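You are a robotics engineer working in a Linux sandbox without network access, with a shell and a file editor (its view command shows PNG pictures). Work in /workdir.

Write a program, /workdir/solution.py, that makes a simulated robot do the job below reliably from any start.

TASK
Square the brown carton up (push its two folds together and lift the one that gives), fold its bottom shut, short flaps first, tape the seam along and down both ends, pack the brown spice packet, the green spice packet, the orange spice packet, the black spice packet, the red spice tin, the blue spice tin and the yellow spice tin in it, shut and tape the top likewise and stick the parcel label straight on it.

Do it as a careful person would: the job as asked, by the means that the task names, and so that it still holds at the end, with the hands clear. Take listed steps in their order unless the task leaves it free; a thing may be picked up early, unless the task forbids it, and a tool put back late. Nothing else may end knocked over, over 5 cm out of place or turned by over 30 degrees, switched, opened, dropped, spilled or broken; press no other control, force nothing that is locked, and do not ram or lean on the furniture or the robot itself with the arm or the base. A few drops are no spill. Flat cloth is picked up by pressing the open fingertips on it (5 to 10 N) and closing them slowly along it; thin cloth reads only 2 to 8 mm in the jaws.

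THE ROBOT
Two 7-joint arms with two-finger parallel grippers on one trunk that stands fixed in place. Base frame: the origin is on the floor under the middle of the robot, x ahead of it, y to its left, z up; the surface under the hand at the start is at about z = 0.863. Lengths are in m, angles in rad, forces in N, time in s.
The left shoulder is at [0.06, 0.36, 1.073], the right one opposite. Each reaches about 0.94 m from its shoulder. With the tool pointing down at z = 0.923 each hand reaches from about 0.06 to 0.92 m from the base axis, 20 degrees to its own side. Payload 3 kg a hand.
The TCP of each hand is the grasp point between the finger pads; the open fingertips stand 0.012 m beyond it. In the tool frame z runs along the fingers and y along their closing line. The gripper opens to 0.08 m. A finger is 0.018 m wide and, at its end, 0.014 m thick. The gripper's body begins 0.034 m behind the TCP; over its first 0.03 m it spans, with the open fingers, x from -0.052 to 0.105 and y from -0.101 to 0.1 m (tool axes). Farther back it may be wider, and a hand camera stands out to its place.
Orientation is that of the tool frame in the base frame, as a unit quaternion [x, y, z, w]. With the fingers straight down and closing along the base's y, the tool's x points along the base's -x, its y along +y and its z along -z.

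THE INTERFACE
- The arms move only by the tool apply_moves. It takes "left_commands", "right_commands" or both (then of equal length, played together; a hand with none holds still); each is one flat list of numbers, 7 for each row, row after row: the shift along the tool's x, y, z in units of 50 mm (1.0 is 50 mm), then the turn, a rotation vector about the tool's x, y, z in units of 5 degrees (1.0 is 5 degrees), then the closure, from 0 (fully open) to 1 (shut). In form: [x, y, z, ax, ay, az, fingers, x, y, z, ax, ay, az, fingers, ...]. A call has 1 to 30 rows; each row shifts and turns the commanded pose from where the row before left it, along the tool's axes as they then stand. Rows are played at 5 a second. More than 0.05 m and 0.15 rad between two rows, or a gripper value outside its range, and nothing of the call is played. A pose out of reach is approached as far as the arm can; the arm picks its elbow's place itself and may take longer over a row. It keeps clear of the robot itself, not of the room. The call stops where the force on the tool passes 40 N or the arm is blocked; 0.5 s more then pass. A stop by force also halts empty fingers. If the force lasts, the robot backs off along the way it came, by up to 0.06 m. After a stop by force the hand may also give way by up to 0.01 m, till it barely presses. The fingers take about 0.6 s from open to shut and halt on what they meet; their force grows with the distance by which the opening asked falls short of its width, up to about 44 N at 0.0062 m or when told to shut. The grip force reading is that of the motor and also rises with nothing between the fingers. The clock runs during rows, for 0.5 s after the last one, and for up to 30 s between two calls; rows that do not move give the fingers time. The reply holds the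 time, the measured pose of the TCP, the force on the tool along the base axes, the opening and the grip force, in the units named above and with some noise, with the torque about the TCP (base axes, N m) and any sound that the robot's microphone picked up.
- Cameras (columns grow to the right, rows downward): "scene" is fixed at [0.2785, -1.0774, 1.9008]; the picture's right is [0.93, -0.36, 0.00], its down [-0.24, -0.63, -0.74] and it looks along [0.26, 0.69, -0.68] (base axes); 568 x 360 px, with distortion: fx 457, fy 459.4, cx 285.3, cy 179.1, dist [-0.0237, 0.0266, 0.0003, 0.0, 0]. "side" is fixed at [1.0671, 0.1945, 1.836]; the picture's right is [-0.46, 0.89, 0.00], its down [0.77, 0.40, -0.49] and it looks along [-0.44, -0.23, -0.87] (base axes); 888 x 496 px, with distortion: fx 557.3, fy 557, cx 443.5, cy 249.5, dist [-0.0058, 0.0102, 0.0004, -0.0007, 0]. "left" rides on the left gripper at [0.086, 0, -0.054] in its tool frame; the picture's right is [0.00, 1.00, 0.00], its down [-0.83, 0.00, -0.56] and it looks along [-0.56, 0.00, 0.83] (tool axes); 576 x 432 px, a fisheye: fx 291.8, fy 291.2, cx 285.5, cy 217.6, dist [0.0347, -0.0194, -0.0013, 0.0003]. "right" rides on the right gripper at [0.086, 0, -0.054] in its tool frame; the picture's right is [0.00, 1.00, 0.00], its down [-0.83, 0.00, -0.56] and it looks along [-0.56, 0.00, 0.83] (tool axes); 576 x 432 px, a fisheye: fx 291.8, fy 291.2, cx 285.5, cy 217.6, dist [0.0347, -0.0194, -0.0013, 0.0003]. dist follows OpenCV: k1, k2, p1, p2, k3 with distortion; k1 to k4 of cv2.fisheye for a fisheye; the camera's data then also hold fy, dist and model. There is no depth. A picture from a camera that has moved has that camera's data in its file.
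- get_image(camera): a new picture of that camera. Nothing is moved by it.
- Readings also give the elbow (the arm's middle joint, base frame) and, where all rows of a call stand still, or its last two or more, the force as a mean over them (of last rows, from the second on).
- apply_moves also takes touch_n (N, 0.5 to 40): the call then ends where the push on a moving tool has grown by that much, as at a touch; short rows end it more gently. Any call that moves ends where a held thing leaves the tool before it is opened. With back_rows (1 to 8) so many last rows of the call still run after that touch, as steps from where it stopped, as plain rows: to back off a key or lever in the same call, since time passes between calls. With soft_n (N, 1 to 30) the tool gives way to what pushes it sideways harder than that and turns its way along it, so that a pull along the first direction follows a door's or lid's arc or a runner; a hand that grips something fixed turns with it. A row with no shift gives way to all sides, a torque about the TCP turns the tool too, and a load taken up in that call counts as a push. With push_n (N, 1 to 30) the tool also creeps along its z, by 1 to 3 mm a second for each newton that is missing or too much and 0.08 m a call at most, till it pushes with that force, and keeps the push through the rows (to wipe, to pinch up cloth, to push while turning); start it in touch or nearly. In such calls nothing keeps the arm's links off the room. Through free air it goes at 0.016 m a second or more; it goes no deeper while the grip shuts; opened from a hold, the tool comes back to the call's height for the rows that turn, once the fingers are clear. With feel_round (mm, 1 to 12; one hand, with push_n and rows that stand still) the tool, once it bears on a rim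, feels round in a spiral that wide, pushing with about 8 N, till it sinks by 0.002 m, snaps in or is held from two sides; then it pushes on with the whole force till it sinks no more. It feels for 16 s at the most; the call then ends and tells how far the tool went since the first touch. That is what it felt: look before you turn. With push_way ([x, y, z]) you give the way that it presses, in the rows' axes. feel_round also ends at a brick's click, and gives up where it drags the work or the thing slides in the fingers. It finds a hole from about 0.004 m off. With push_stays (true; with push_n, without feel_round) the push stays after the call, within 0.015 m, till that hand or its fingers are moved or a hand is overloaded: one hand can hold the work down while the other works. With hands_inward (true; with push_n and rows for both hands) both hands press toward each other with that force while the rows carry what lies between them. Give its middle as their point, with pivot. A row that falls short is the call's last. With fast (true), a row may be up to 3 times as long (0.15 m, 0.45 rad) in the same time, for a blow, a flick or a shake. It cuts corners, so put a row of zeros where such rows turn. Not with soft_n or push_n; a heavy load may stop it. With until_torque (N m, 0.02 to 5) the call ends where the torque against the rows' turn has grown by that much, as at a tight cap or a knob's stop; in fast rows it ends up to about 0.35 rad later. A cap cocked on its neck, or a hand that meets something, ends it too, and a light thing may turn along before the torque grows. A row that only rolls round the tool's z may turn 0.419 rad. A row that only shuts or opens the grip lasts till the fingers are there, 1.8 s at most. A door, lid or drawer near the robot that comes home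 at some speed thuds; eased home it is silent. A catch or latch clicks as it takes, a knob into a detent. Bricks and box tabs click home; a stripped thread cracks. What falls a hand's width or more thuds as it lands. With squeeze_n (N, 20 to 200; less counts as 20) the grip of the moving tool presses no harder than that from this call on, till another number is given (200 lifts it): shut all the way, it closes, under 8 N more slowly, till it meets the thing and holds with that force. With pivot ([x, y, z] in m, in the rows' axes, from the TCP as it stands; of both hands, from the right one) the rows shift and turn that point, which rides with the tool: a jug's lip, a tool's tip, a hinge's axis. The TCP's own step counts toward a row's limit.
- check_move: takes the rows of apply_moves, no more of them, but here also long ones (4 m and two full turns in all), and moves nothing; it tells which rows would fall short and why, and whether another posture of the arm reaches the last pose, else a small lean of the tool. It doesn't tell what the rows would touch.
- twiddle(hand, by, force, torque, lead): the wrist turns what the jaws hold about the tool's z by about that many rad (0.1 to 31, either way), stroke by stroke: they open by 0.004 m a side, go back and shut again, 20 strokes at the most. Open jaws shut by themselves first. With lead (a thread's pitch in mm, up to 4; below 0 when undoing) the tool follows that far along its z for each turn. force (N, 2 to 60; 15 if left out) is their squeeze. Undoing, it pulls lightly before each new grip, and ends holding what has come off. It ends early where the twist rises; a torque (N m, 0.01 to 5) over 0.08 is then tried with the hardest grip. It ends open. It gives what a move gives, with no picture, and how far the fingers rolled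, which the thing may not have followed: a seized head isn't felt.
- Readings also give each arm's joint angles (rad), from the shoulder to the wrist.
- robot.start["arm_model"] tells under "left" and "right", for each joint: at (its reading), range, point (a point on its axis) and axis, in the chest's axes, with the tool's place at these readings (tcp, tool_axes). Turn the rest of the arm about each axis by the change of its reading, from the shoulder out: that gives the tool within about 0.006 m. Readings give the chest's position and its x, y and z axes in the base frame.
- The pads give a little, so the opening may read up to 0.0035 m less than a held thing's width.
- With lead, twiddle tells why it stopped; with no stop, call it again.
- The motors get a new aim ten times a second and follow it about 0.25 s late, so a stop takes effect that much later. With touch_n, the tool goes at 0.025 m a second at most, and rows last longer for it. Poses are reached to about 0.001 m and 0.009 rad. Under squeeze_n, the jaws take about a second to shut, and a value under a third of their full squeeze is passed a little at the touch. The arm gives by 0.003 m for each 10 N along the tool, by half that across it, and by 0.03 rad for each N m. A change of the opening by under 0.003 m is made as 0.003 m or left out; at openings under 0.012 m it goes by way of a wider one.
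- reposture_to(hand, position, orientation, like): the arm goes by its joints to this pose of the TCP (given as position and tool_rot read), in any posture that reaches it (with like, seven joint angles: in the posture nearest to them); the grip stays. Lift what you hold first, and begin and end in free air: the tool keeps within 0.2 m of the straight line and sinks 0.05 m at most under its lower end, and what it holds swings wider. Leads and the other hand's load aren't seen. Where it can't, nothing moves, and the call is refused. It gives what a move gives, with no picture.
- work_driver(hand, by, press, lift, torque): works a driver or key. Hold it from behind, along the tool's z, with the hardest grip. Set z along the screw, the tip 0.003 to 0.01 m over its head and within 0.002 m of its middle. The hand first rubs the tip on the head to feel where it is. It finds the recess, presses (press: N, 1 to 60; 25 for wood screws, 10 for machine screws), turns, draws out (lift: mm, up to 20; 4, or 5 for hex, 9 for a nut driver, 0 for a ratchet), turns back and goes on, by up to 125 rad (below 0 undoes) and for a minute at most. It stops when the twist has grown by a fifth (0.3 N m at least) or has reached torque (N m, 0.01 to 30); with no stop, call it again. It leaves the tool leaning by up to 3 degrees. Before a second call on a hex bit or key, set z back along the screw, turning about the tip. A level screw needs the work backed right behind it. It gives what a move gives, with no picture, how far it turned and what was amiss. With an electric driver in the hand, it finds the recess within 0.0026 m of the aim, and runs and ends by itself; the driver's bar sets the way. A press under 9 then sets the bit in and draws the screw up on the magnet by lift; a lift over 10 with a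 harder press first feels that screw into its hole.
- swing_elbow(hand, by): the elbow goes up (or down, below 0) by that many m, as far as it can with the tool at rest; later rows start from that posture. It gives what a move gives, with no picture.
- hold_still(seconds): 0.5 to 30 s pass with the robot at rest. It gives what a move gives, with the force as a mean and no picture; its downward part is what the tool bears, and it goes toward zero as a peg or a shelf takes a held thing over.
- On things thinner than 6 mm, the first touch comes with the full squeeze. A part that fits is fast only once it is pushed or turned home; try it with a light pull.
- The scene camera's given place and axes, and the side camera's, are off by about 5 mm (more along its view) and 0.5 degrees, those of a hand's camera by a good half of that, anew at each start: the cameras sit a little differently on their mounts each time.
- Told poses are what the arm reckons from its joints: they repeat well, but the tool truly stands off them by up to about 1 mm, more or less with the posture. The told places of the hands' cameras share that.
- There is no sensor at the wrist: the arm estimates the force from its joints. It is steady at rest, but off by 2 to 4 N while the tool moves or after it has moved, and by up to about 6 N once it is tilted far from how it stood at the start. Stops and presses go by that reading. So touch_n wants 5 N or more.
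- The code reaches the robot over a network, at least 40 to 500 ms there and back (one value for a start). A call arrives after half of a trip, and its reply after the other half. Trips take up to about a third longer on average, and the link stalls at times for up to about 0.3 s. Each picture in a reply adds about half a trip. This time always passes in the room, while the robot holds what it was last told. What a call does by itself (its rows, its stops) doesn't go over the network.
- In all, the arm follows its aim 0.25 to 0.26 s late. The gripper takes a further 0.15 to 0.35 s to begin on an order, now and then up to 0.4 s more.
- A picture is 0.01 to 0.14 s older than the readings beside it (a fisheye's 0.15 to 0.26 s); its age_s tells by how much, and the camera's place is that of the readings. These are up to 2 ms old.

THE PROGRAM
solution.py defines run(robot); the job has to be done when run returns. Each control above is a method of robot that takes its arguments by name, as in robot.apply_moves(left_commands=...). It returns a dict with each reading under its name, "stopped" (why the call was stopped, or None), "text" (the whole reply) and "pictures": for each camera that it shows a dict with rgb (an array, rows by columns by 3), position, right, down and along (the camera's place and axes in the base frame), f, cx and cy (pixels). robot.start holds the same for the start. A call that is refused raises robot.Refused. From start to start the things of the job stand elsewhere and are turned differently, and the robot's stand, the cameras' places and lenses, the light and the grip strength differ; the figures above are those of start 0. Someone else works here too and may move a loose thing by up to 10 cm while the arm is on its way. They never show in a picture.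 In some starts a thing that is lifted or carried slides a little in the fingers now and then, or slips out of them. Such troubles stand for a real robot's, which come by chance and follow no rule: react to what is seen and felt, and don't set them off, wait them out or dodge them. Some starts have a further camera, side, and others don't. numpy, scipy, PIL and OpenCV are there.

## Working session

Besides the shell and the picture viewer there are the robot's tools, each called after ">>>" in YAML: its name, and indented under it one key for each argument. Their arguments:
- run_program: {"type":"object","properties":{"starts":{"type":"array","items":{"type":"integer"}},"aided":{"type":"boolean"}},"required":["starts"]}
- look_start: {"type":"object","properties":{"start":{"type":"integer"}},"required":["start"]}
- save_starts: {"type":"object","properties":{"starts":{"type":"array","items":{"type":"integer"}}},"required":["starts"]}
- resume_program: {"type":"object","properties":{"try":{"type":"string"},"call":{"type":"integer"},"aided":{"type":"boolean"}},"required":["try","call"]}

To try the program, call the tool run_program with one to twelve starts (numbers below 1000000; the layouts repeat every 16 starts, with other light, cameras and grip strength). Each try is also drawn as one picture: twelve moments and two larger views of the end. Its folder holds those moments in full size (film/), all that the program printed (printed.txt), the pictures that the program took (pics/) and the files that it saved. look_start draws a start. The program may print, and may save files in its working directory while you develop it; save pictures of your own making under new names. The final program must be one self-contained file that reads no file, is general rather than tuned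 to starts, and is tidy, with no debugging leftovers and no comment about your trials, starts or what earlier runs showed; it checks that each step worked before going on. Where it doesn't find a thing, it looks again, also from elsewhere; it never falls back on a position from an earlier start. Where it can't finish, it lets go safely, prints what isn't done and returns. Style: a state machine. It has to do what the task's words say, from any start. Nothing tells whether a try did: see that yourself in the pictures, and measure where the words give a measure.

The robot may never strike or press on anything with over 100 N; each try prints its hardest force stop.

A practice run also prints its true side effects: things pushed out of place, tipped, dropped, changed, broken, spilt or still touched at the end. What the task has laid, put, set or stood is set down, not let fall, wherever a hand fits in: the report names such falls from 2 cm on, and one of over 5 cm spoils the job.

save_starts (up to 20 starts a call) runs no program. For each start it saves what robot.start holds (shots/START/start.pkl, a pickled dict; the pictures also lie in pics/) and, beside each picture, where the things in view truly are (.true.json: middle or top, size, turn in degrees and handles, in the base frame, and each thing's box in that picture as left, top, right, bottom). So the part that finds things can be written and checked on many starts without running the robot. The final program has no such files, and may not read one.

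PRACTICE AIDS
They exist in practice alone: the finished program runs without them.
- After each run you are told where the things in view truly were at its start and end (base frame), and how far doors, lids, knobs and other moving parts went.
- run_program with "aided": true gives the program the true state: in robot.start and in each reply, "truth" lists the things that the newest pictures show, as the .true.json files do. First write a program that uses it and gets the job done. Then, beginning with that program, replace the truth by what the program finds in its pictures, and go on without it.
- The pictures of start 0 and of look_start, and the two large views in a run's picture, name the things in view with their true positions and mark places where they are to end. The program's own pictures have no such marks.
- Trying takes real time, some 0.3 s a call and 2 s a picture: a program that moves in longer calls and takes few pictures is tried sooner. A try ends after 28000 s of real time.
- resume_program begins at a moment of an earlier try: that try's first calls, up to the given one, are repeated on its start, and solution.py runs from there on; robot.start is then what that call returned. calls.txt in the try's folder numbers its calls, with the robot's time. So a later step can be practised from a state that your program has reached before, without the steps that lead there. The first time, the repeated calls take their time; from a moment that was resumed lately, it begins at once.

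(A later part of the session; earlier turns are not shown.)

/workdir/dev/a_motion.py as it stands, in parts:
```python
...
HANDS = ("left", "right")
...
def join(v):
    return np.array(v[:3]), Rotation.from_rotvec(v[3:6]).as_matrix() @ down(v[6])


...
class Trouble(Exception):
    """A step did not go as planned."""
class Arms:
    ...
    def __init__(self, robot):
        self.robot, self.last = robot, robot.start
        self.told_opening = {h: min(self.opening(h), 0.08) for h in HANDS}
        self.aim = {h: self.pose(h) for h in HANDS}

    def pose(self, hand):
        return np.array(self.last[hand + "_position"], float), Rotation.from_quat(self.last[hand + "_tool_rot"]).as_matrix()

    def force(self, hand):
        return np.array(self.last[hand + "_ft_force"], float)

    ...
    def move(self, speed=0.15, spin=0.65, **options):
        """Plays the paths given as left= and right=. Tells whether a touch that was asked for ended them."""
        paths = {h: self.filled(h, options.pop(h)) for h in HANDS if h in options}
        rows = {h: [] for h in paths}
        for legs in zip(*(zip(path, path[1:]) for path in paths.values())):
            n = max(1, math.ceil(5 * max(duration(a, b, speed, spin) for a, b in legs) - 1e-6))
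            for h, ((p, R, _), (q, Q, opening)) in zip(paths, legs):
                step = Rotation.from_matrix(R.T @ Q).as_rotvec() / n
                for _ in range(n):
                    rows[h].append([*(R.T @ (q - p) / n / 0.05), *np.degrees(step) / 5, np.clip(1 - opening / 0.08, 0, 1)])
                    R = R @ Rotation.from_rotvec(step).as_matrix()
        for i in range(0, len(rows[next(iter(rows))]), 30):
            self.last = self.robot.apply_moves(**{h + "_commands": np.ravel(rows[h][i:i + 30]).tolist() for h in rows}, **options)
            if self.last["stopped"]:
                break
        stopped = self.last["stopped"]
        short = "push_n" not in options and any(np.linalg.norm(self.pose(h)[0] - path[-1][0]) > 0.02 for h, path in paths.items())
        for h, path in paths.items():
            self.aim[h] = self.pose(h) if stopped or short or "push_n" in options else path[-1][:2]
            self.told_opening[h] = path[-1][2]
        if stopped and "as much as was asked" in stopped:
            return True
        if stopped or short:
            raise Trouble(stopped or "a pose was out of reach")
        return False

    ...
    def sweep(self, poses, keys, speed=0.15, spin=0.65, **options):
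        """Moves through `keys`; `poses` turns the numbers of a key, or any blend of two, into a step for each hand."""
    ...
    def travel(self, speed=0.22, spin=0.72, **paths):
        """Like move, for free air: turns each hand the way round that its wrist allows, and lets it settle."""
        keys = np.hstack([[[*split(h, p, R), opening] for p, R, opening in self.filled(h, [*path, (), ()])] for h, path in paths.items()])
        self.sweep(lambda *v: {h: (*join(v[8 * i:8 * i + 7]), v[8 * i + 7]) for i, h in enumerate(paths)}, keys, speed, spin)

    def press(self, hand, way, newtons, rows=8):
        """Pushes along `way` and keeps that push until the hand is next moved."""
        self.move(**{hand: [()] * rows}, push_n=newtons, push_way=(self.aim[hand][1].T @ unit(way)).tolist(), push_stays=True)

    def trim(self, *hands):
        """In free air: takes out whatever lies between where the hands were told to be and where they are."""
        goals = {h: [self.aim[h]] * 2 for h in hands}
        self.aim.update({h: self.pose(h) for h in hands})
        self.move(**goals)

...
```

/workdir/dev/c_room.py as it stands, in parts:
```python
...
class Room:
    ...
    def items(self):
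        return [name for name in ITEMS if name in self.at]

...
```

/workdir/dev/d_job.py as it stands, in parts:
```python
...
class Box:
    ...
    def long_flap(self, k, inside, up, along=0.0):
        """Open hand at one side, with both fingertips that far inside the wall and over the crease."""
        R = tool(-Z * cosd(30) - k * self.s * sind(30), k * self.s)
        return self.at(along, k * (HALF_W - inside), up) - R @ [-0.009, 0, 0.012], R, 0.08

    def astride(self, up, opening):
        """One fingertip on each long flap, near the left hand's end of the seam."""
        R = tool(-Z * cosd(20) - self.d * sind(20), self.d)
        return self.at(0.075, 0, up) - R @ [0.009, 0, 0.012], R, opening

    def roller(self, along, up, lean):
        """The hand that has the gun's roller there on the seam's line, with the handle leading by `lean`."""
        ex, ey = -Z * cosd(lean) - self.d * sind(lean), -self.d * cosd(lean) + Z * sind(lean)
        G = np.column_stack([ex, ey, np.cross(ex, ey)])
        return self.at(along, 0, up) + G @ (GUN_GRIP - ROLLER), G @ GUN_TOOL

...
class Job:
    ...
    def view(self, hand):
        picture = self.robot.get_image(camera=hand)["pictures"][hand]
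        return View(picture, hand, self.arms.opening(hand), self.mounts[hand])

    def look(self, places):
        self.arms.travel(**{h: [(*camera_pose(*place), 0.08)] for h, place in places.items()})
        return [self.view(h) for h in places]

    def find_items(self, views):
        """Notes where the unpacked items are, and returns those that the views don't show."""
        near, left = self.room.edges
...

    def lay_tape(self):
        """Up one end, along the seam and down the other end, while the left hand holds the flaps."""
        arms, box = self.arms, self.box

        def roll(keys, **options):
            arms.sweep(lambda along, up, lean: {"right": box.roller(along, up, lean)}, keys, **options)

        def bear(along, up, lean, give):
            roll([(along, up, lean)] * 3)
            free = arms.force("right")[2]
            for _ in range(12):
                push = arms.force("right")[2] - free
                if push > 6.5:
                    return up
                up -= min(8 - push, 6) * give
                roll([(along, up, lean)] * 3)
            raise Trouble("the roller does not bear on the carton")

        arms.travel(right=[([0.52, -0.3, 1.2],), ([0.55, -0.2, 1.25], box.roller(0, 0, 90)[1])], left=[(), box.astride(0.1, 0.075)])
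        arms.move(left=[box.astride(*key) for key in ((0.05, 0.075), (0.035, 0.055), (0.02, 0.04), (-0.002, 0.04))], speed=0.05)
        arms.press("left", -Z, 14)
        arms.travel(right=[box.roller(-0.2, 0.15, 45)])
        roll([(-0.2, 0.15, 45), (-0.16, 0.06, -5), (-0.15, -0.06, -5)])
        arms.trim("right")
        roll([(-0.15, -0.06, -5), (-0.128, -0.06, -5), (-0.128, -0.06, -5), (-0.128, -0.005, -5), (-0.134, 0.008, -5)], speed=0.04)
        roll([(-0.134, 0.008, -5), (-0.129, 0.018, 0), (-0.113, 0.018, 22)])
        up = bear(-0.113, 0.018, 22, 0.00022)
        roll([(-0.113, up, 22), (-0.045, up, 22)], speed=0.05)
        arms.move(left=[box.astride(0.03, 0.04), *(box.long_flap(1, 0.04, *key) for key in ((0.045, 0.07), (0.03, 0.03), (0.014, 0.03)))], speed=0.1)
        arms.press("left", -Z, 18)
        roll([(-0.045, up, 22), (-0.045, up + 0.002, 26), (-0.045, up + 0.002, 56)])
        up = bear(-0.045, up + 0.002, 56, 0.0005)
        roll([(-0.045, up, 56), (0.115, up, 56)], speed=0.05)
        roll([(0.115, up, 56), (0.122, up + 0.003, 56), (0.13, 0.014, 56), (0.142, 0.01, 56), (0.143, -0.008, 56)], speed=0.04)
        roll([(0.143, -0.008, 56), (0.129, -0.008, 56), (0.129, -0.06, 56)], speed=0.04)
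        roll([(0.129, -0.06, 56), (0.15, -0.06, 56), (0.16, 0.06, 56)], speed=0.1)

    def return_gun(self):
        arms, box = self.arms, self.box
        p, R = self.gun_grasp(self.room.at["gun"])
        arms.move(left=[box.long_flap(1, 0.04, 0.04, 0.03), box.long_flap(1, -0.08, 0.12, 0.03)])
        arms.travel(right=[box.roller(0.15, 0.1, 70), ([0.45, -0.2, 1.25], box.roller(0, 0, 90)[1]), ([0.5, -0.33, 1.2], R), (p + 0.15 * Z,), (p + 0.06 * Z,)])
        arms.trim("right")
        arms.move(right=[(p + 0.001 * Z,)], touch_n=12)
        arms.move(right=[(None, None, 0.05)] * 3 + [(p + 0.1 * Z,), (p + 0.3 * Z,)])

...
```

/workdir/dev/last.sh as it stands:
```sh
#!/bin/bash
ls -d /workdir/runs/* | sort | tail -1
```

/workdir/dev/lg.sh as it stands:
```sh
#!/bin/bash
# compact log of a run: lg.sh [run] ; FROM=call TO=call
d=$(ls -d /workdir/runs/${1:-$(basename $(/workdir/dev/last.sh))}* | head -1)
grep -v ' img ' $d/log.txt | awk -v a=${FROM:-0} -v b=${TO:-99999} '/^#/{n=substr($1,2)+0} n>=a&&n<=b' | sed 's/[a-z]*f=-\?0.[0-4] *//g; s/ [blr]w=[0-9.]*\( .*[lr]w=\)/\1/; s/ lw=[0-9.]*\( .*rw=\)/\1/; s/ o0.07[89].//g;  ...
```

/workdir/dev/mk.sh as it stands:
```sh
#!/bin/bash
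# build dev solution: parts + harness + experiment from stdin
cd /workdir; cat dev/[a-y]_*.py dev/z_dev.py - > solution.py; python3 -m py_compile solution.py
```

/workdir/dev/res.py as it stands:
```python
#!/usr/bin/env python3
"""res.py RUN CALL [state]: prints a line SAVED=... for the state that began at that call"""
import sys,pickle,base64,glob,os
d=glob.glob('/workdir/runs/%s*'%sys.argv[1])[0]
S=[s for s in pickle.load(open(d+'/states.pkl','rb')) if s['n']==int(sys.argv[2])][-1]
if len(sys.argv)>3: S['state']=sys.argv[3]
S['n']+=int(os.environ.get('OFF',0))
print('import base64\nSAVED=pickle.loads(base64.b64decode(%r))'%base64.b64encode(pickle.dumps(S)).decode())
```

```bash
cd /workdir && python3 - <<'E'
import re
p='dev/a_motion.py'; s=open(p).read()
s=s.replace('''        self.aim = {h: self.pose(h) for h in HANDS}

    def pose''','''        self.aim = {h: self.pose(h) for h in HANDS}
        self.heard = ""

    def pose''')
s=s.replace('''            if self.last["stopped"]:
                break''','''            self.heard += " ".join(line for line in self.last["text"].splitlines() if "heard" in line)
            if self.last["stopped"]:
                break''')
s=s.replace('''    def trim(self''','''    def raise_elbow(self, hand):
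        """An elbow that has sagged inward would be in the other arm's way."""
        if self.last[hand + "_elbow"][2] < 1.37:
            self.last = self.robot.swing_elbow(hand=hand, by=0.15)

    def trim(self''')
open(p,'w').write(s)
p='dev/d_job.py'; s=open(p).read()
s=s.replace('''for h, place in places.items()})
        return [self.view(h) for h in places]''','''for h, place in places.items()})
        views = [self.view(h) for h in places]
        for h in places:
            self.arms.raise_elbow(h)
        return views''')
a=s.index('    def lay_tape'); b=s.index('    def return_gun')
s=s[:a]+'''    def lay_tape(self):
        """Up one end, along the seam and down the other end, while the left hand holds the flaps."""
        arms, box = self.arms, self.box

        def roll(keys, **options):
            arms.sweep(lambda along, up, lean: {"right": box.roller(along, up, lean)}, keys, **options)

        arms.travel(right=[([0.52, -0.3, 1.2],), ([0.55, -0.2, 1.25], box.roller(0, 0, 90)[1])], left=[(), box.astride(0.1, 0.075)])
        arms.move(left=[box.astride(*key) for key in ((0.05, 0.075), (0.035, 0.055), (0.02, 0.04), (-0.002, 0.04))], speed=0.05)
        arms.press("left", -Z, 14)
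        arms.travel(right=[box.roller(-0.2, 0.15, 45)])
        roll([(-0.2, 0.15, 45), (-0.16, 0.06, -5), (-0.15, -0.06, -5)])
        arms.trim("right")
        arms.heard = ""
        for wall in (-0.124, -0.12, -0.116):
            roll([(-0.15, -0.06, -5)] + [(wall, -0.06, -5)] * 4 + [(wall, -0.012, -5), (-0.13, -0.002, -5), (-0.134, 0.008, -5)], speed=0.04)
            if "rip" in arms.heard:
                break
            roll([(-0.134, 0.008, -5), (-0.15, 0, -5), (-0.15, -0.06, -5)])
        else:
            raise Trouble("the tape does not take")
        up = 0.018
        roll([(-0.134, 0.008, -5), (-0.129, up, 0)] + [(-0.113, up, 22)] * 4)
        free, push = arms.force("right")[2], 0
        while push < 6.5:
            up -= min(8 - push, 6) * 0.00022
            if up < 0.003:
                raise Trouble("the roller does not bear on the carton")
            roll([(-0.113, up, 22)] * 3)
            push = arms.force("right")[2] - free
        roll([(-0.113, up, 22), (-0.045, up, 22)], speed=0.05)
        arms.move(left=[box.astride(0.03, 0.04), *(box.long_flap(1, 0.04, *key) for key in ((0.045, 0.07), (0.03, 0.03), (0.014, 0.03)))], speed=0.1)
        arms.raise_elbow("left")
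        arms.press("left", -Z, 18)
        roll([(-0.045, up, 22), (-0.045, up - 0.002, 40), (-0.045, up - 0.006, 56)])
        roll([(-0.045, up - 0.006, 56), (0.112, up - 0.006, 56)], speed=0.05)
        roll([(0.112, up - 0.006, 56), (0.122, up - 0.002, 56), (0.13, 0.014, 56), (0.142, 0.01, 56), (0.143, -0.008, 56)], speed=0.04)
        roll([(0.143, -0.008, 56), (0.126, -0.008, 56), (0.126, -0.06, 56)], speed=0.04)
        roll([(0.126, -0.06, 56), (0.15, -0.06, 56), (0.16, 0.06, 56)], speed=0.1)

'''+s[b:]
open(p,'w').write(s)
E
(dev/res.py 054 86; echo "def run(robot): dev(robot,SAVED,until='present')") | dev/mk.sh
```

```text
(no output)
```

>>> resume_program:
  try: "054_start18"
  call: 86
  aided: true

```text
start 18: the program ran to its end; ended at 312 s after 24 calls; force stops 0; side effects: parcel back bottom is still touched; parcel front bottom is still touched; parcel gun is still touched; picture: runs/057_start18/film.png
truly, at the start (base frame, m): brown carton middle [0.689, -0.019, 0.865], turned -90.0 degrees; spice packet middle [0.726, 0.163, 0.882], turned -81.0 degrees; brown carton inside top [0.644, -0.019, 0.951], turned -90.0 degrees; spice packet middle [0.905, 0.153, 0.882], turned -33.0 degrees; spice packet middle [0.818, 0.232, 0.882], turned -5.0 degrees; spice packet middle [0.631, 0.359, 0.882], turned -154.0 degrees; spice tin middle [0.589, 0.224, 0.882], turned 125.0 degrees; spice tin middle [0.443, 0.213, 0.882], turned -155.0 degrees; spice tin middle [0.667, 0.278, 0.882], turned -15.0 degrees; parcel label middle [0.746, -0.591, 0.938], turned -89.0 degrees; brown carton back bottom flap middle [0.596, -0.19, 0.875], turned to 0.0 degrees (shut 90.0, open 0.0); brown carton right bottom flap middle [0.601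, -0.225, 0.868], turned to -0.0 degrees (shut 90.0, open 0.0); brown carton front bottom flap middle [0.595, -0.02, 0.865], turned to 0.0 degrees (shut 90.0, open 0.0); brown carton left bottom flap middle [0.598, 0.015, 0.872], turned to 0.0 degrees (shut 90.0, open 0.0); brown carton back wall middle [0.69, -0.189, 0.875], turned to 178.0 degrees (shut 90.0, open 0.0); brown carton left wall middle [0.688, 0.016, 0.872], turned to 2.0 degrees (shut 90.0, open 0.0)
truly, at the end (base frame, m): brown carton middle [0.523, -0.069, 0.999], turned -10.0 degrees; spice packet middle [0.726, 0.163, 0.882], turned -81.0 degrees; brown carton inside top [0.537, 0.017, 1.044], turned -10.0 degrees; spice packet middle [0.51, 0.307, 0.882], turned -90.0 degrees; spice packet middle [0.818, 0.232, 0.882], turned -5.0 degrees; spice packet middle [0.631, 0.359, 0.882], turned -154.0 degrees; spice tin middle [0.589, 0.224, 0.882], turned 125.0 degrees; spice tin middle [0.443, 0.213, 0.882], turned -155.0 degrees; spice tin middle [0.667, 0.278, 0.882], turned -15.0 degrees; parcel label middle [0.746, -0.591, 0.938], turned -89.0 degrees; brown carton left bottom flap middle [0.461, 0.029, 1.046], turned to 90.0 degrees (shut 90.0, open 0.0); red tape gun middle [0.746, -0.019, 1.121], turned 143.0 degrees; brown carton left wall middle [0.418, 0.037, 0.999], turned to 89.1 degrees (shut 90.0, open 0.0); brown carton front bottom flap middle [0.53, -0.026, 1.05], turned to 90.3 degrees (shut 90.0, open 0.0); brown carton back bottom flap middle [0.547, 0.059, 1.05], turned to 90.3 degrees (shut 90.0, open 0.0); brown carton back wall middle [0.554, 0.102, 0.999], turned to 90.9 degrees (shut 90.0, open 0.0)
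truly, parts that move: brown carton back bottom flap turns from 90 (shut) to 0 (open) degrees: 0 at the start, -1.3 to 90.3 on the way, 90.3 at the end; brown carton right bottom flap turns from 90 (shut) to 0 (open) degrees: -0 at the start, -0.5 to 118.1 on the way, 88 at the end; brown carton front bottom flap turns from 90 (shut) to 0 (open) degrees: 0 at the start, 0 to 90.3 on the way, 90.3 at the end; brown carton left bottom flap turns from 90 (shut) to 0 (open) degrees: 0 at the start, -0.1 to 124 on the way, 90 at the end; brown carton back wall turns from 90 (shut) to 0 (open) degrees: 178 at the start, 90.2 to 178 on the way, 90.9 at the end; brown carton left wall turns from 90 (shut) to 0 (open) degrees: 2 at the start, 2 to 89.8 on the way, 89.1 at the end; brown carton right wall turns from 90 (shut) to 0 (open) degrees: 89.8 at the start, 89.2 to 89.8 on the way, 89.6 at the end; brown carton right top flap turns from 90 (shut) to 0 (open) degrees: -0 at the start, -0 to -0 on the way, -0 at the end
tape: the tape does not take
```

```bash
cd /workdir && W=260 dev/lg.sh; python3 - <<'E'
import json,numpy as np
for l in open('runs/057_start18/readings.txt'):
    d=json.loads(l)
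    if d['n']>=100: print(d['n'],np.round(d['right_torque'],2),d['right_opening'])
E
grep -n "heard" -r runs/056*/log.txt | cut -c1-250 | head
```

```text
#87 hold_still t247 L(0.5590,0.1685,1.1744) F(2.3,-0.8,2.5) R(0.5099,-0.1289,1.1755) F(1.0,-2.1,-0.3) C(0.522,-0.067,0.999) y-10 t90 bbf=49.9 fbf=52.3 lbf=88.2 lw=89.0 rbf=88.0  
== tape (bottom, try 0) @87
#88  t250 L(0.5306,0.2097,1.3110) F(1.0,-0.6,0.5) R(0.5292,-0.2096,1.3113) F(0.1,-0.3,0.2) C(0.522,-0.067,0.999) y-10 t90 bbf=49.9 fbf=52.3 lbf=88.2 lw=89.0 rbf=88.0  
-- carton (0.539,0.017,169.148) key 45 err(2,-1,-0.9)
#91  t259 R(0.6045,-0.4391,1.0379) F(-1.0,-0.3,-0.4) o0.0502 C(0.522,-0.067,0.999) y-10 t90 bbf=49.9 bw=91.0 fbf=52.3 lbf=88.2  
#93  t262 R(0.6040,-0.4382,0.9479) F(-0.3,-0.2,0.1) o0.0502 C(0.522,-0.067,0.999) y-10 t90 bbf=49.9 bw=91.0 fbf=52.3 lbf=88.2  
#94  t263 R(0.6041,-0.4395,0.9481) F(-1.1,1.2,-0.5) o0.0502 C(0.522,-0.067,0.999) y-10 t90 bbf=49.9 bw=91.0 fbf=52.3 lbf=88.2  
#95  t266 R(0.6043,-0.4393,0.8879) F(0.1,0.5,1.3) o0.0502 C(0.522,-0.067,0.999) y-10 t90 bbf=49.9 bw=91.0 fbf=52.3 lbf=88.2  
#96  t269 R(0.6043,-0.4393,0.8881) F(0.8,0.4,0.7) o0.0221 C(0.522,-0.067,0.999) y-10 t90 bbf=49.9 bw=91.0 fbf=52.3 lbf=88.2  
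#97  t273 R(0.6042,-0.4394,1.1381) F(0.0,0.4,-4.4) o0.0221 C(0.522,-0.067,0.999) y-10 t90 bbf=49.9 bw=91.0 fbf=52.3 lbf=88.2  
#98  t277 L(0.4699,0.0302,1.1628) F(0.5,0.2,0.9) o0.0766 R(0.5510,-0.2011,1.2504) F(-1.7,-3.9,-4.8) o0.0221 C(0.522,-0.067,0.999) y-10 t90 bbf=49.9 fbf=52.3 lbf=88.2 lw=89.0 rbf=88.0  
#99  t281 L(0.4693,0.0296,1.0661) F(0.5,0.4,11.3) o0.0383 C(0.523,-0.069,0.999) y-10 t90 bbf=90.1 fbf=90.1 lbf=89.9 lw=89.1  
#100  t283 L(0.4693,0.0297,1.0659) F(0.6,-1.0,13.2) o0.0383 C(0.523,-0.069,0.999) y-10 t90 bbf=90.3 fbf=90.3 lbf=90.0 lw=89.1  
#101  t286 R(0.6317,0.0022,1.3536) F(-2.1,-2.8,-4.2) o0.0221 C(0.523,-0.069,0.999) y-10 t90 bbf=90.3 fbf=90.3 lbf=90.0 lw=89.1  
#102  t290 R(0.7345,-0.0178,1.1706) F(-0.7,-2.5,-4.0) o0.0221 C(0.523,-0.069,0.999) y-10 t90 bbf=90.3 fbf=90.3 lbf=90.0 lw=89.1  
#103  t291 R(0.7347,-0.0152,1.1703) F(-0.7,-2.7,-4.1) o0.0221 C(0.523,-0.069,0.999) y-10 t90 bbf=90.3 fbf=90.3 lbf=90.0 lw=89.1  
#104  t296 R(0.7193,-0.0127,1.2381) F(-0.5,-0.6,-4.3) o0.0221 C(0.523,-0.069,0.999) y-10 t90 bbf=90.3 fbf=90.3 lbf=90.0 lw=89.1  
#105  t298 R(0.7341,-0.0159,1.1698) F(-0.9,-2.9,-3.4) o0.0221 C(0.523,-0.069,0.999) y-10 t90 bbf=90.3 fbf=90.3 lbf=90.0 lw=89.1  
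#106  t302 R(0.7189,-0.0121,1.2389) F(-1.3,-3.1,-5.6) o0.0221 C(0.523,-0.069,0.999) y-10 t90 bbf=90.3 fbf=90.3 lbf=90.0 lw=89.1  
#107  t304 R(0.7343,-0.0150,1.1706) F(-1.3,-2.4,-2.9) o0.0221 C(0.523,-0.069,0.999) y-10 t90 bbf=90.3 fbf=90.3 lbf=90.0 lw=89.1  
#108  t309 R(0.7192,-0.0125,1.2392) F(-0.7,-0.9,-4.6) o0.0221 C(0.523,-0.069,0.999) y-10 t90 bbf=90.3 fbf=90.3 lbf=90.0 lw=89.1  
#109  t311 R(0.7339,-0.0148,1.1705) F(-1.6,-2.6,-3.9) o0.0221 C(0.523,-0.069,0.999) y-10 t90 bbf=90.3 fbf=90.3 lbf=90.0 lw=89.1  
!! tape: the tape does not take
== end @110
100 [ 0.14  0.14 -0.13] 0.0221
101 [ 0.19  0.19 -0.26] 0.0221
102 [-0.08  0.08 -0.16] 0.0221
103 [-0.07  0.06 -0.22] 0.0221
104 [ 0.07  0.06 -0.27] 0.0221
105 [ 0.11  0.01 -0.03] 0.0221
106 [ 0.18  0.05 -0.39] 0.0221
107 [ 0.01  0.05 -0.24] 0.0221
108 [ 0.13 -0.04 -0.55] 0.0221
109 [-0.02  0.05 -0.29] 0.0221
10:in -0.126 ro -0.1298 -0.0390 F 4.6 -3.9 Tq -0.80 o 0.0228 ['heard: rip'] C(0.522,-0.068,0.999) y-10 t90 [0.726, -0.014, 1.146]
12:in -0.122 ro -0.1258 -0.0302 F 5.1 -4.3 Tq -0.80 o 0.0231 ['heard: rip'] C(0.522,-0.068,0.999) y-10 t90 [0.723, -0.013, 1.155]
```

```bash
cd /workdir && cat runs/056*/log.txt | cut -c1-200; ls runs/057_start18 runs/057_start18/film runs/057_start18/pics | head -60; ls runs/056*/; grep -n "heard" runs/0[2-4]*/log.txt | cut -c1-260 | head -40
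```

```text
#103 hold_still t291 L(0.4698,0.0300,1.0661) F(-2.5,0.5,13.3) o0.0386 R(0.7342,-0.0151,1.1700) F(-1.7,-3.0,-3.1) o0.0221 C(0.522,-0.068,0.999) y-10 t90 bbf=90.3 bw=90.8 fbf=90.3 lbf=90.0 lw=89.2  
in -0.138 ro -0.1376 -0.0745 F 1.0 -2.8 Tq -0.18 o 0.0221 [] C(0.522,-0.068,0.999) y-10 t90 [0.734, -0.015, 1.109]
   up ro -0.1376 -0.0652 F 0.7 -3.3 Tq -0.23 o 0.0221 [] C(0.522,-0.068,0.999) y-10 t90 [0.734, -0.015, 1.119]
in -0.135 ro -0.1372 -0.0664 F 3.2 -3.2 Tq -0.63 o 0.0221 [] C(0.522,-0.068,0.999) y-10 t90 [0.732, -0.015, 1.118]
   up ro -0.1370 -0.0575 F 3.2 -4.8 Tq -0.55 o 0.0221 [] C(0.522,-0.068,0.999) y-10 t90 [0.732, -0.015, 1.127]
in -0.132 ro -0.1357 -0.0570 F 5.0 -5.0 Tq -0.66 o 0.0221 [] C(0.522,-0.068,0.999) y-10 t90 [0.73, -0.015, 1.128]
   up ro -0.1348 -0.0483 F 2.3 -4.8 Tq -0.70 o 0.0221 [] C(0.522,-0.068,0.999) y-10 t90 [0.73, -0.015, 1.137]
in -0.129 ro -0.1329 -0.0490 F 4.2 -3.2 Tq -0.77 o 0.0224 [] C(0.522,-0.068,0.999) y-10 t90 [0.728, -0.015, 1.136]
   up ro -0.1324 -0.0394 F 3.8 -5.3 Tq -0.68 o 0.0224 [] C(0.522,-0.068,0.999) y-10 t90 [0.728, -0.014, 1.146]
in -0.126 ro -0.1298 -0.0390 F 4.6 -3.9 Tq -0.80 o 0.0228 ['heard: rip'] C(0.522,-0.068,0.999) y-10 t90 [0.726, -0.014, 1.146]
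   up ro -0.1290 -0.0295 F 3.5 -7.0 Tq -0.74 o 0.0228 [] C(0.522,-0.068,0.999) y-10 t90 [0.726, -0.014, 1.155]
in -0.122 ro -0.1258 -0.0302 F 5.1 -4.3 Tq -0.80 o 0.0231 ['heard: rip'] C(0.522,-0.068,0.999) y-10 t90 [0.723, -0.013, 1.155]
   up ro -0.1256 -0.0214 F 3.9 -6.1 Tq -0.85 o 0.0231 [] C(0.522,-0.068,0.999) y-10 t90 [0.723, -0.014, 1.164]
in -0.118 ro -0.1222 -0.0213 F 5.5 -4.2 Tq -0.89 o 0.0234 [] C(0.522,-0.068,0.999) y-10 t90 [0.72, -0.013, 1.164]
   up ro -0.1219 -0.0121 F 4.4 -5.5 Tq -0.76 o 0.0234 [] C(0.522,-0.068,0.999) y-10 t90 [0.72, -0.013, 1.173]
out ro -0.1484 -0.0109 F -0.1 -4.6 Tq -0.09 o 0.0221 [] C(0.522,-0.068,0.999) y-10 t90 [0.745, -0.016, 1.171]
== end @121
runs/057_start18:
calls.txt
film
film.png
log.txt
pics
printed.txt
readings.txt
shots.pkl
solution.py
states.pkl

runs/057_start18/film:
00_169s.png
01_178s.png
02_190s.png
03_211s.png
04_222s.png
05_235s.png
06_250s.png
07_263s.png
08_277s.png
09_311s.png
10_312s.png
11_312s.png

runs/057_start18/pics:
121_left.json
121_left.png
122_right.json
122_right.png
124_right.json
124_right.png
146_scene.json
146_scene.png
calls.txt
film
film.png
log.txt
pics
printed.txt
readings.txt
shots.pkl
solution.py
runs/021_start12/log.txt:19:#13  t228 R(0.6870,-0.0426,1.1933) F(5.6,-5.7,-7.5) o0.0220 C(0.468,-0.057,0.999) y-20 t90 bbf=90.3 bw=92.3 fbf=90.4 lbf=94.2 lw=87.7  heard: rip
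runs/021_start12/log.txt:22:#15  t230 R(0.6862,-0.0428,1.2133) F(5.2,-5.3,-7.0) o0.0220 C(0.468,-0.057,0.999) y-20 t90 bbf=90.3 bw=92.3 fbf=90.4 lbf=94.2 lw=87.7  heard: rip
runs/021_start12/log.txt:25:#17  t233 R(0.6858,-0.0430,1.2335) F(4.9,-5.3,-7.8) o0.0220 C(0.468,-0.057,0.999) y-20 t90 bbf=90.3 bw=92.3 fbf=90.4 lbf=94.2 lw=87.7  heard: rip
runs/021_start12/log.txt:29:#20  t235 R(0.6795,-0.0399,1.2486) F(4.6,-3.4,-2.7) o0.0220 C(0.468,-0.057,0.999) y-20 t90 bbf=90.3 bw=92.3 fbf=90.4 lbf=94.2 lw=87.7  heard: rip
runs/021_start12/log.txt:32:#22  t238 R(0.6544,-0.0304,1.2483) F(3.0,-1.9,2.5) o0.0220 C(0.468,-0.057,0.999) y-20 t90 bbf=90.3 bw=92.3 fbf=90.4 lbf=94.2 lw=87.7  heard: rip
runs/021_start12/log.txt:35:#24  t240 R(0.6167,-0.0169,1.2482) F(2.9,-3.8,3.1) o0.0220 C(0.468,-0.057,0.999) y-20 t90 bbf=90.3 bw=92.3 fbf=90.4 lbf=94.2 lw=87.7  heard: rip
runs/021_start12/log.txt:38:#26  t243 R(0.5787,-0.0037,1.2483) F(2.7,-4.5,3.3) o0.0220 C(0.468,-0.057,0.999) y-20 t90 bbf=90.3 bw=92.3 fbf=90.4 lbf=94.2 lw=87.7  heard: rip
runs/022_start12/log.txt:1:#1  t245 R(0.5624,0.0043,1.2482) F(4.5,-4.9,10.9) o0.0220 C(0.468,-0.057,0.999) y-20 t90 bbf=90.3 bw=92.3 fbf=90.4 lbf=94.2 lw=87.7  heard: rip
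runs/022_start12/log.txt:14:#11  t263 R(0.3951,0.0650,1.2276) F(-2.3,-4.4,15.1) o0.0283 C(0.509,-0.055,0.999) y-8 t90 bbf=90.3 bw=92.3 fbf=90.4 lbf=94.2 lw=87.7  heard: rip, rip, rip, snap
runs/027_start12/log.txt:31:#20  t220 R(0.7406,-0.0062,1.2241) F(5.2,-3.8,-6.7) o0.0220 C(0.515,-0.054,0.999) y-9 t90 bbf=90.3 bw=92.2 fbf=90.3 lbf=90.0 lw=87.8  heard: rip
runs/027_start12/log.txt:32:#21  t223 R(0.7154,-0.0032,1.2460) F(12.8,-6.5,8.8) o0.0238 C(0.515,-0.054,0.999) y-9 t90 bbf=90.3 bw=92.2 fbf=90.3 lbf=90.0 lw=87.8  heard: rip
runs/027_start12/log.txt:39:#28  t231 R(0.6150,0.0128,1.2427) F(16.9,-5.3,-6.4) o0.0374 C(0.513,-0.054,1.001) y-9 t90 bbf=90.3 bw=92.2 fbf=90.3 lbf=90.0 lw=87.8  heard: rip
runs/027_start12/log.txt:40:#29  t236 L(0.5140,0.1097,1.0545) F(-0.1,-1.6,-0.2) o0.0801 C(0.235,0.006,0.999) y-22 t90 bbf=89.8 bw=92.2 rbf=89.7 rtf=0.0 rw=87.8  heard: snap, thud
runs/028_start12/log.txt:14:#13  t229 R(0.6037,0.0213,1.2560) F(1.6,-2.8,0.3) o0.0220 C(0.515,-0.054,0.999) y-9 t90 bbf=90.3 bw=92.2 fbf=90.3 lbf=90.0 lw=87.8  heard: rip
runs/028_start12/log.txt:15:#14  t232 R(0.5369,0.0318,1.2555) F(1.2,-3.6,-1.7) o0.0220 C(0.515,-0.054,0.999) y-9 t90 bbf=90.3 bw=92.2 fbf=90.3 lbf=90.0 lw=87.8  heard: rip
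runs/028_start12/log.txt:17:#16  t236 L(0.5125,0.1126,1.0664) F(-14.4,0.0,31.7) o0.0794 C(0.527,-0.056,0.999) y-9 t90 bbf=90.3 bw=92.3 fbf=90.3 lbf=90.0 lw=87.8  heard: rip
runs/028_start12/log.txt:22:#21  t244 R(0.4450,0.0460,1.2022) F(1.3,-3.7,0.4) o0.0220 C(0.528,-0.056,0.999) y-9 t90 bbf=90.3 bw=92.3 fbf=90.2 lbf=90.0 lw=87.7  heard: rip
runs/028_start12/log.txt:24:#23  t249 R(0.2862,0.0705,1.2023) F(0.1,-3.1,-0.2) o0.0220 C(0.528,-0.056,0.999) y-9 t90 bbf=90.3 bw=92.3 fbf=90.2 lbf=90.0 lw=87.7  heard: rip, rip, rip
runs/029_start12/log.txt:8:#8  t229 R(0.6883,0.0074,1.2204) F(6.3,-5.1,-6.6) o0.0224 C(0.515,-0.054,0.999) y-9 t90 bbf=90.3 bw=92.2 fbf=90.3 lbf=90.0 lw=87.8  heard: rip
runs/030_start12/log.txt:5:#4  t223 R(0.7646,-0.0025,1.2226) F(2.6,-3.6,-5.0) o0.0220 C(0.515,-0.054,0.999) y-9 t90 bbf=90.3 bw=92.2 fbf=90.3 lbf=90.0 lw=87.8  heard: rip
runs/030_start12/log.txt:9:#8  t228 R(0.6029,0.0232,1.2559) F(0.5,-3.3,-1.1) o0.0220 C(0.515,-0.054,0.999) y-9 t90 bbf=90.3 bw=92.2 fbf=90.3 lbf=90.0 lw=87.8  heard: rip
runs/030_start12/log.txt:11:#10  t232 R(0.5360,0.0338,1.2560) F(2.0,-3.8,1.6) o0.0220 C(0.515,-0.054,0.999) y-9 t90 bbf=90.3 bw=92.2 fbf=90.3 lbf=90.0 lw=87.8  heard: rip
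runs/030_start12/log.txt:19:#18  t249 R(0.2796,0.0745,1.1953) F(1.8,-4.4,0.8) o0.0220 C(0.515,-0.054,0.999) y-9 t90 bbf=90.3 bw=92.3 fbf=90.3 lbf=90.0 rbf=90.0  heard: rip, rip, rip
runs/030_start12/log.txt:22:#20  t253 R(0.2658,0.0768,1.1278) F(-1.1,-2.6,6.5) o0.0301 C(0.515,-0.054,0.999) y-9 t90 bbf=90.3 bw=92.3 fbf=90.3 lbf=90.0 rbf=90.0  heard: rip
runs/030_start12/log.txt:26:#23  t255 R(0.3015,0.0717,1.1587) F(-0.1,-2.2,9.1) o0.0318 C(0.515,-0.054,0.999) y-9 t90 bbf=90.3 bw=92.3 fbf=90.3 lbf=90.0 rbf=90.0  heard: rip
runs/030_start12/log.txt:28:#25  t257 R(0.3363,0.0665,1.1791) F(-1.8,-2.0,15.5) o0.0343 C(0.515,-0.054,0.999) y-9 t90 bbf=90.3 bw=92.3 fbf=90.3 lbf=90.0 rbf=90.0  heard: rip
runs/030_start12/log.txt:29:#26  t260 R(0.2681,0.0763,1.2677) F(0.9,-3.7,-7.8) o0.0231 C(0.515,-0.054,0.999) y-9 t90 bbf=90.3 bw=92.3 fbf=90.3 lbf=90.0 rbf=90.0  heard: rip
runs/031_start12/log.txt:4:#4  t255 R(0.2602,0.0775,1.1734) F(-3.6,-1.6,-6.9) o0.0220 C(0.515,-0.054,0.999) y-9 t90 bbf=90.3 bw=92.3 fbf=90.2 lbf=90.0 rbf=90.0  heard: rip
runs/031_start12/log.txt:6:#6  t257 R(0.2647,0.0766,1.1735) F(-4.9,-3.4,-5.6) o0.0224 C(0.516,-0.054,0.999) y-9 t90 bbf=90.3 bw=92.3 fbf=90.2 lbf=90.0 rbf=90.0  heard: rip
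runs/031_start12/log.txt:7:#7  t258 R(0.2644,0.0774,1.1491) F(-4.1,-2.8,-4.9) o0.0224 C(0.516,-0.054,0.999) y-9 t90 bbf=90.3 bw=92.3 fbf=90.2 lbf=90.0 rbf=90.0  heard: rip
runs/031_start12/log.txt:19:#18  t269 R(0.2672,0.0754,1.2672) F(1.1,-2.8,-6.4) o0.0227 C(0.524,-0.054,0.999) y-8 t90 bbf=90.3 bw=90.8 fbf=90.3 lbf=90.0 lw=89.2  heard: snap
runs/033_start12/log.txt:34:#17  t286 R(0.2691,0.0758,1.2568) F(1.8,-3.3,-6.5) o0.0231 C(0.524,-0.054,0.999) y-8 t90 bbf=90.3 bw=90.8 fbf=90.2 lbf=90.0 lw=89.2  heard: snap
runs/038_start12/log.txt:50:#32  t614 R(0.7149,-0.0094,1.1556) F(2.6,-2.7,-5.9) o0.0220 C(0.521,-0.067,0.915) y170 t90 btf=90.3 ftf=90.3 rbf=89.7 rtf=90.0 rw=89.2  heard: rip, snap, rip
runs/038_start12/log.txt:54:#36  t619 R(0.6076,0.0097,1.1669) F(2.1,-1.7,0.5) o0.0220 C(0.521,-0.067,0.915) y170 t90 btf=90.3 ftf=90.3 rbf=89.7 rtf=90.0 rw=89.2  heard: rip
runs/038_start12/log.txt:55:#37  t621 R(0.5410,0.0211,1.1667) F(2.6,-3.5,-0.8) o0.0220 C(0.521,-0.067,0.915) y170 t90 btf=90.3 ftf=90.3 rbf=89.7 rtf=90.0 rw=89.2  heard: rip
runs/038_start12/log.txt:63:#45  t639 R(0.2888,0.0652,1.1093) F(1.6,-3.6,0.4) o0.0220 C(0.521,-0.067,0.915) y170 t90 bbf=90.0 btf=90.3 bw=90.8 ftf=90.3 rtf=90.0  heard: rip, rip, rip
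runs/038_start12/log.txt:65:#47  t644 R(0.2730,0.0680,1.0319) F(-3.7,-3.9,-5.3) o0.0220 C(0.522,-0.067,0.915) y170 t90 bbf=90.0 btf=90.3 bw=90.8 ftf=90.2 rtf=90.0  heard: rip, snap, rip
runs/038_start12/log.txt:66:#48  t648 R(0.2440,0.0732,1.1563) F(0.5,-4.1,-6.7) o0.0220 C(0.522,-0.067,0.915) y170 t90 bbf=90.0 btf=90.3 bw=90.8 ftf=90.2 rtf=90.0  heard: snap
runs/043_start16/log.txt:60:#43  t71 L(0.4417,0.2455,1.1503) F(1.5,2.0,1.0) o0.0370  STOP:stopped in row 10 (left hand): the held thing left the tool; the commanded pose is now the measured one heard: thud
runs/044_start19/log.txt:55:#38  t64 L(0.6248,0.1729,1.1519) F(-1.0,-0.3,0.5) o0.0352  STOP:stopped in row 13 (left hand): the held thing left the tool; the commanded pose is now the measured one heard: thud
```

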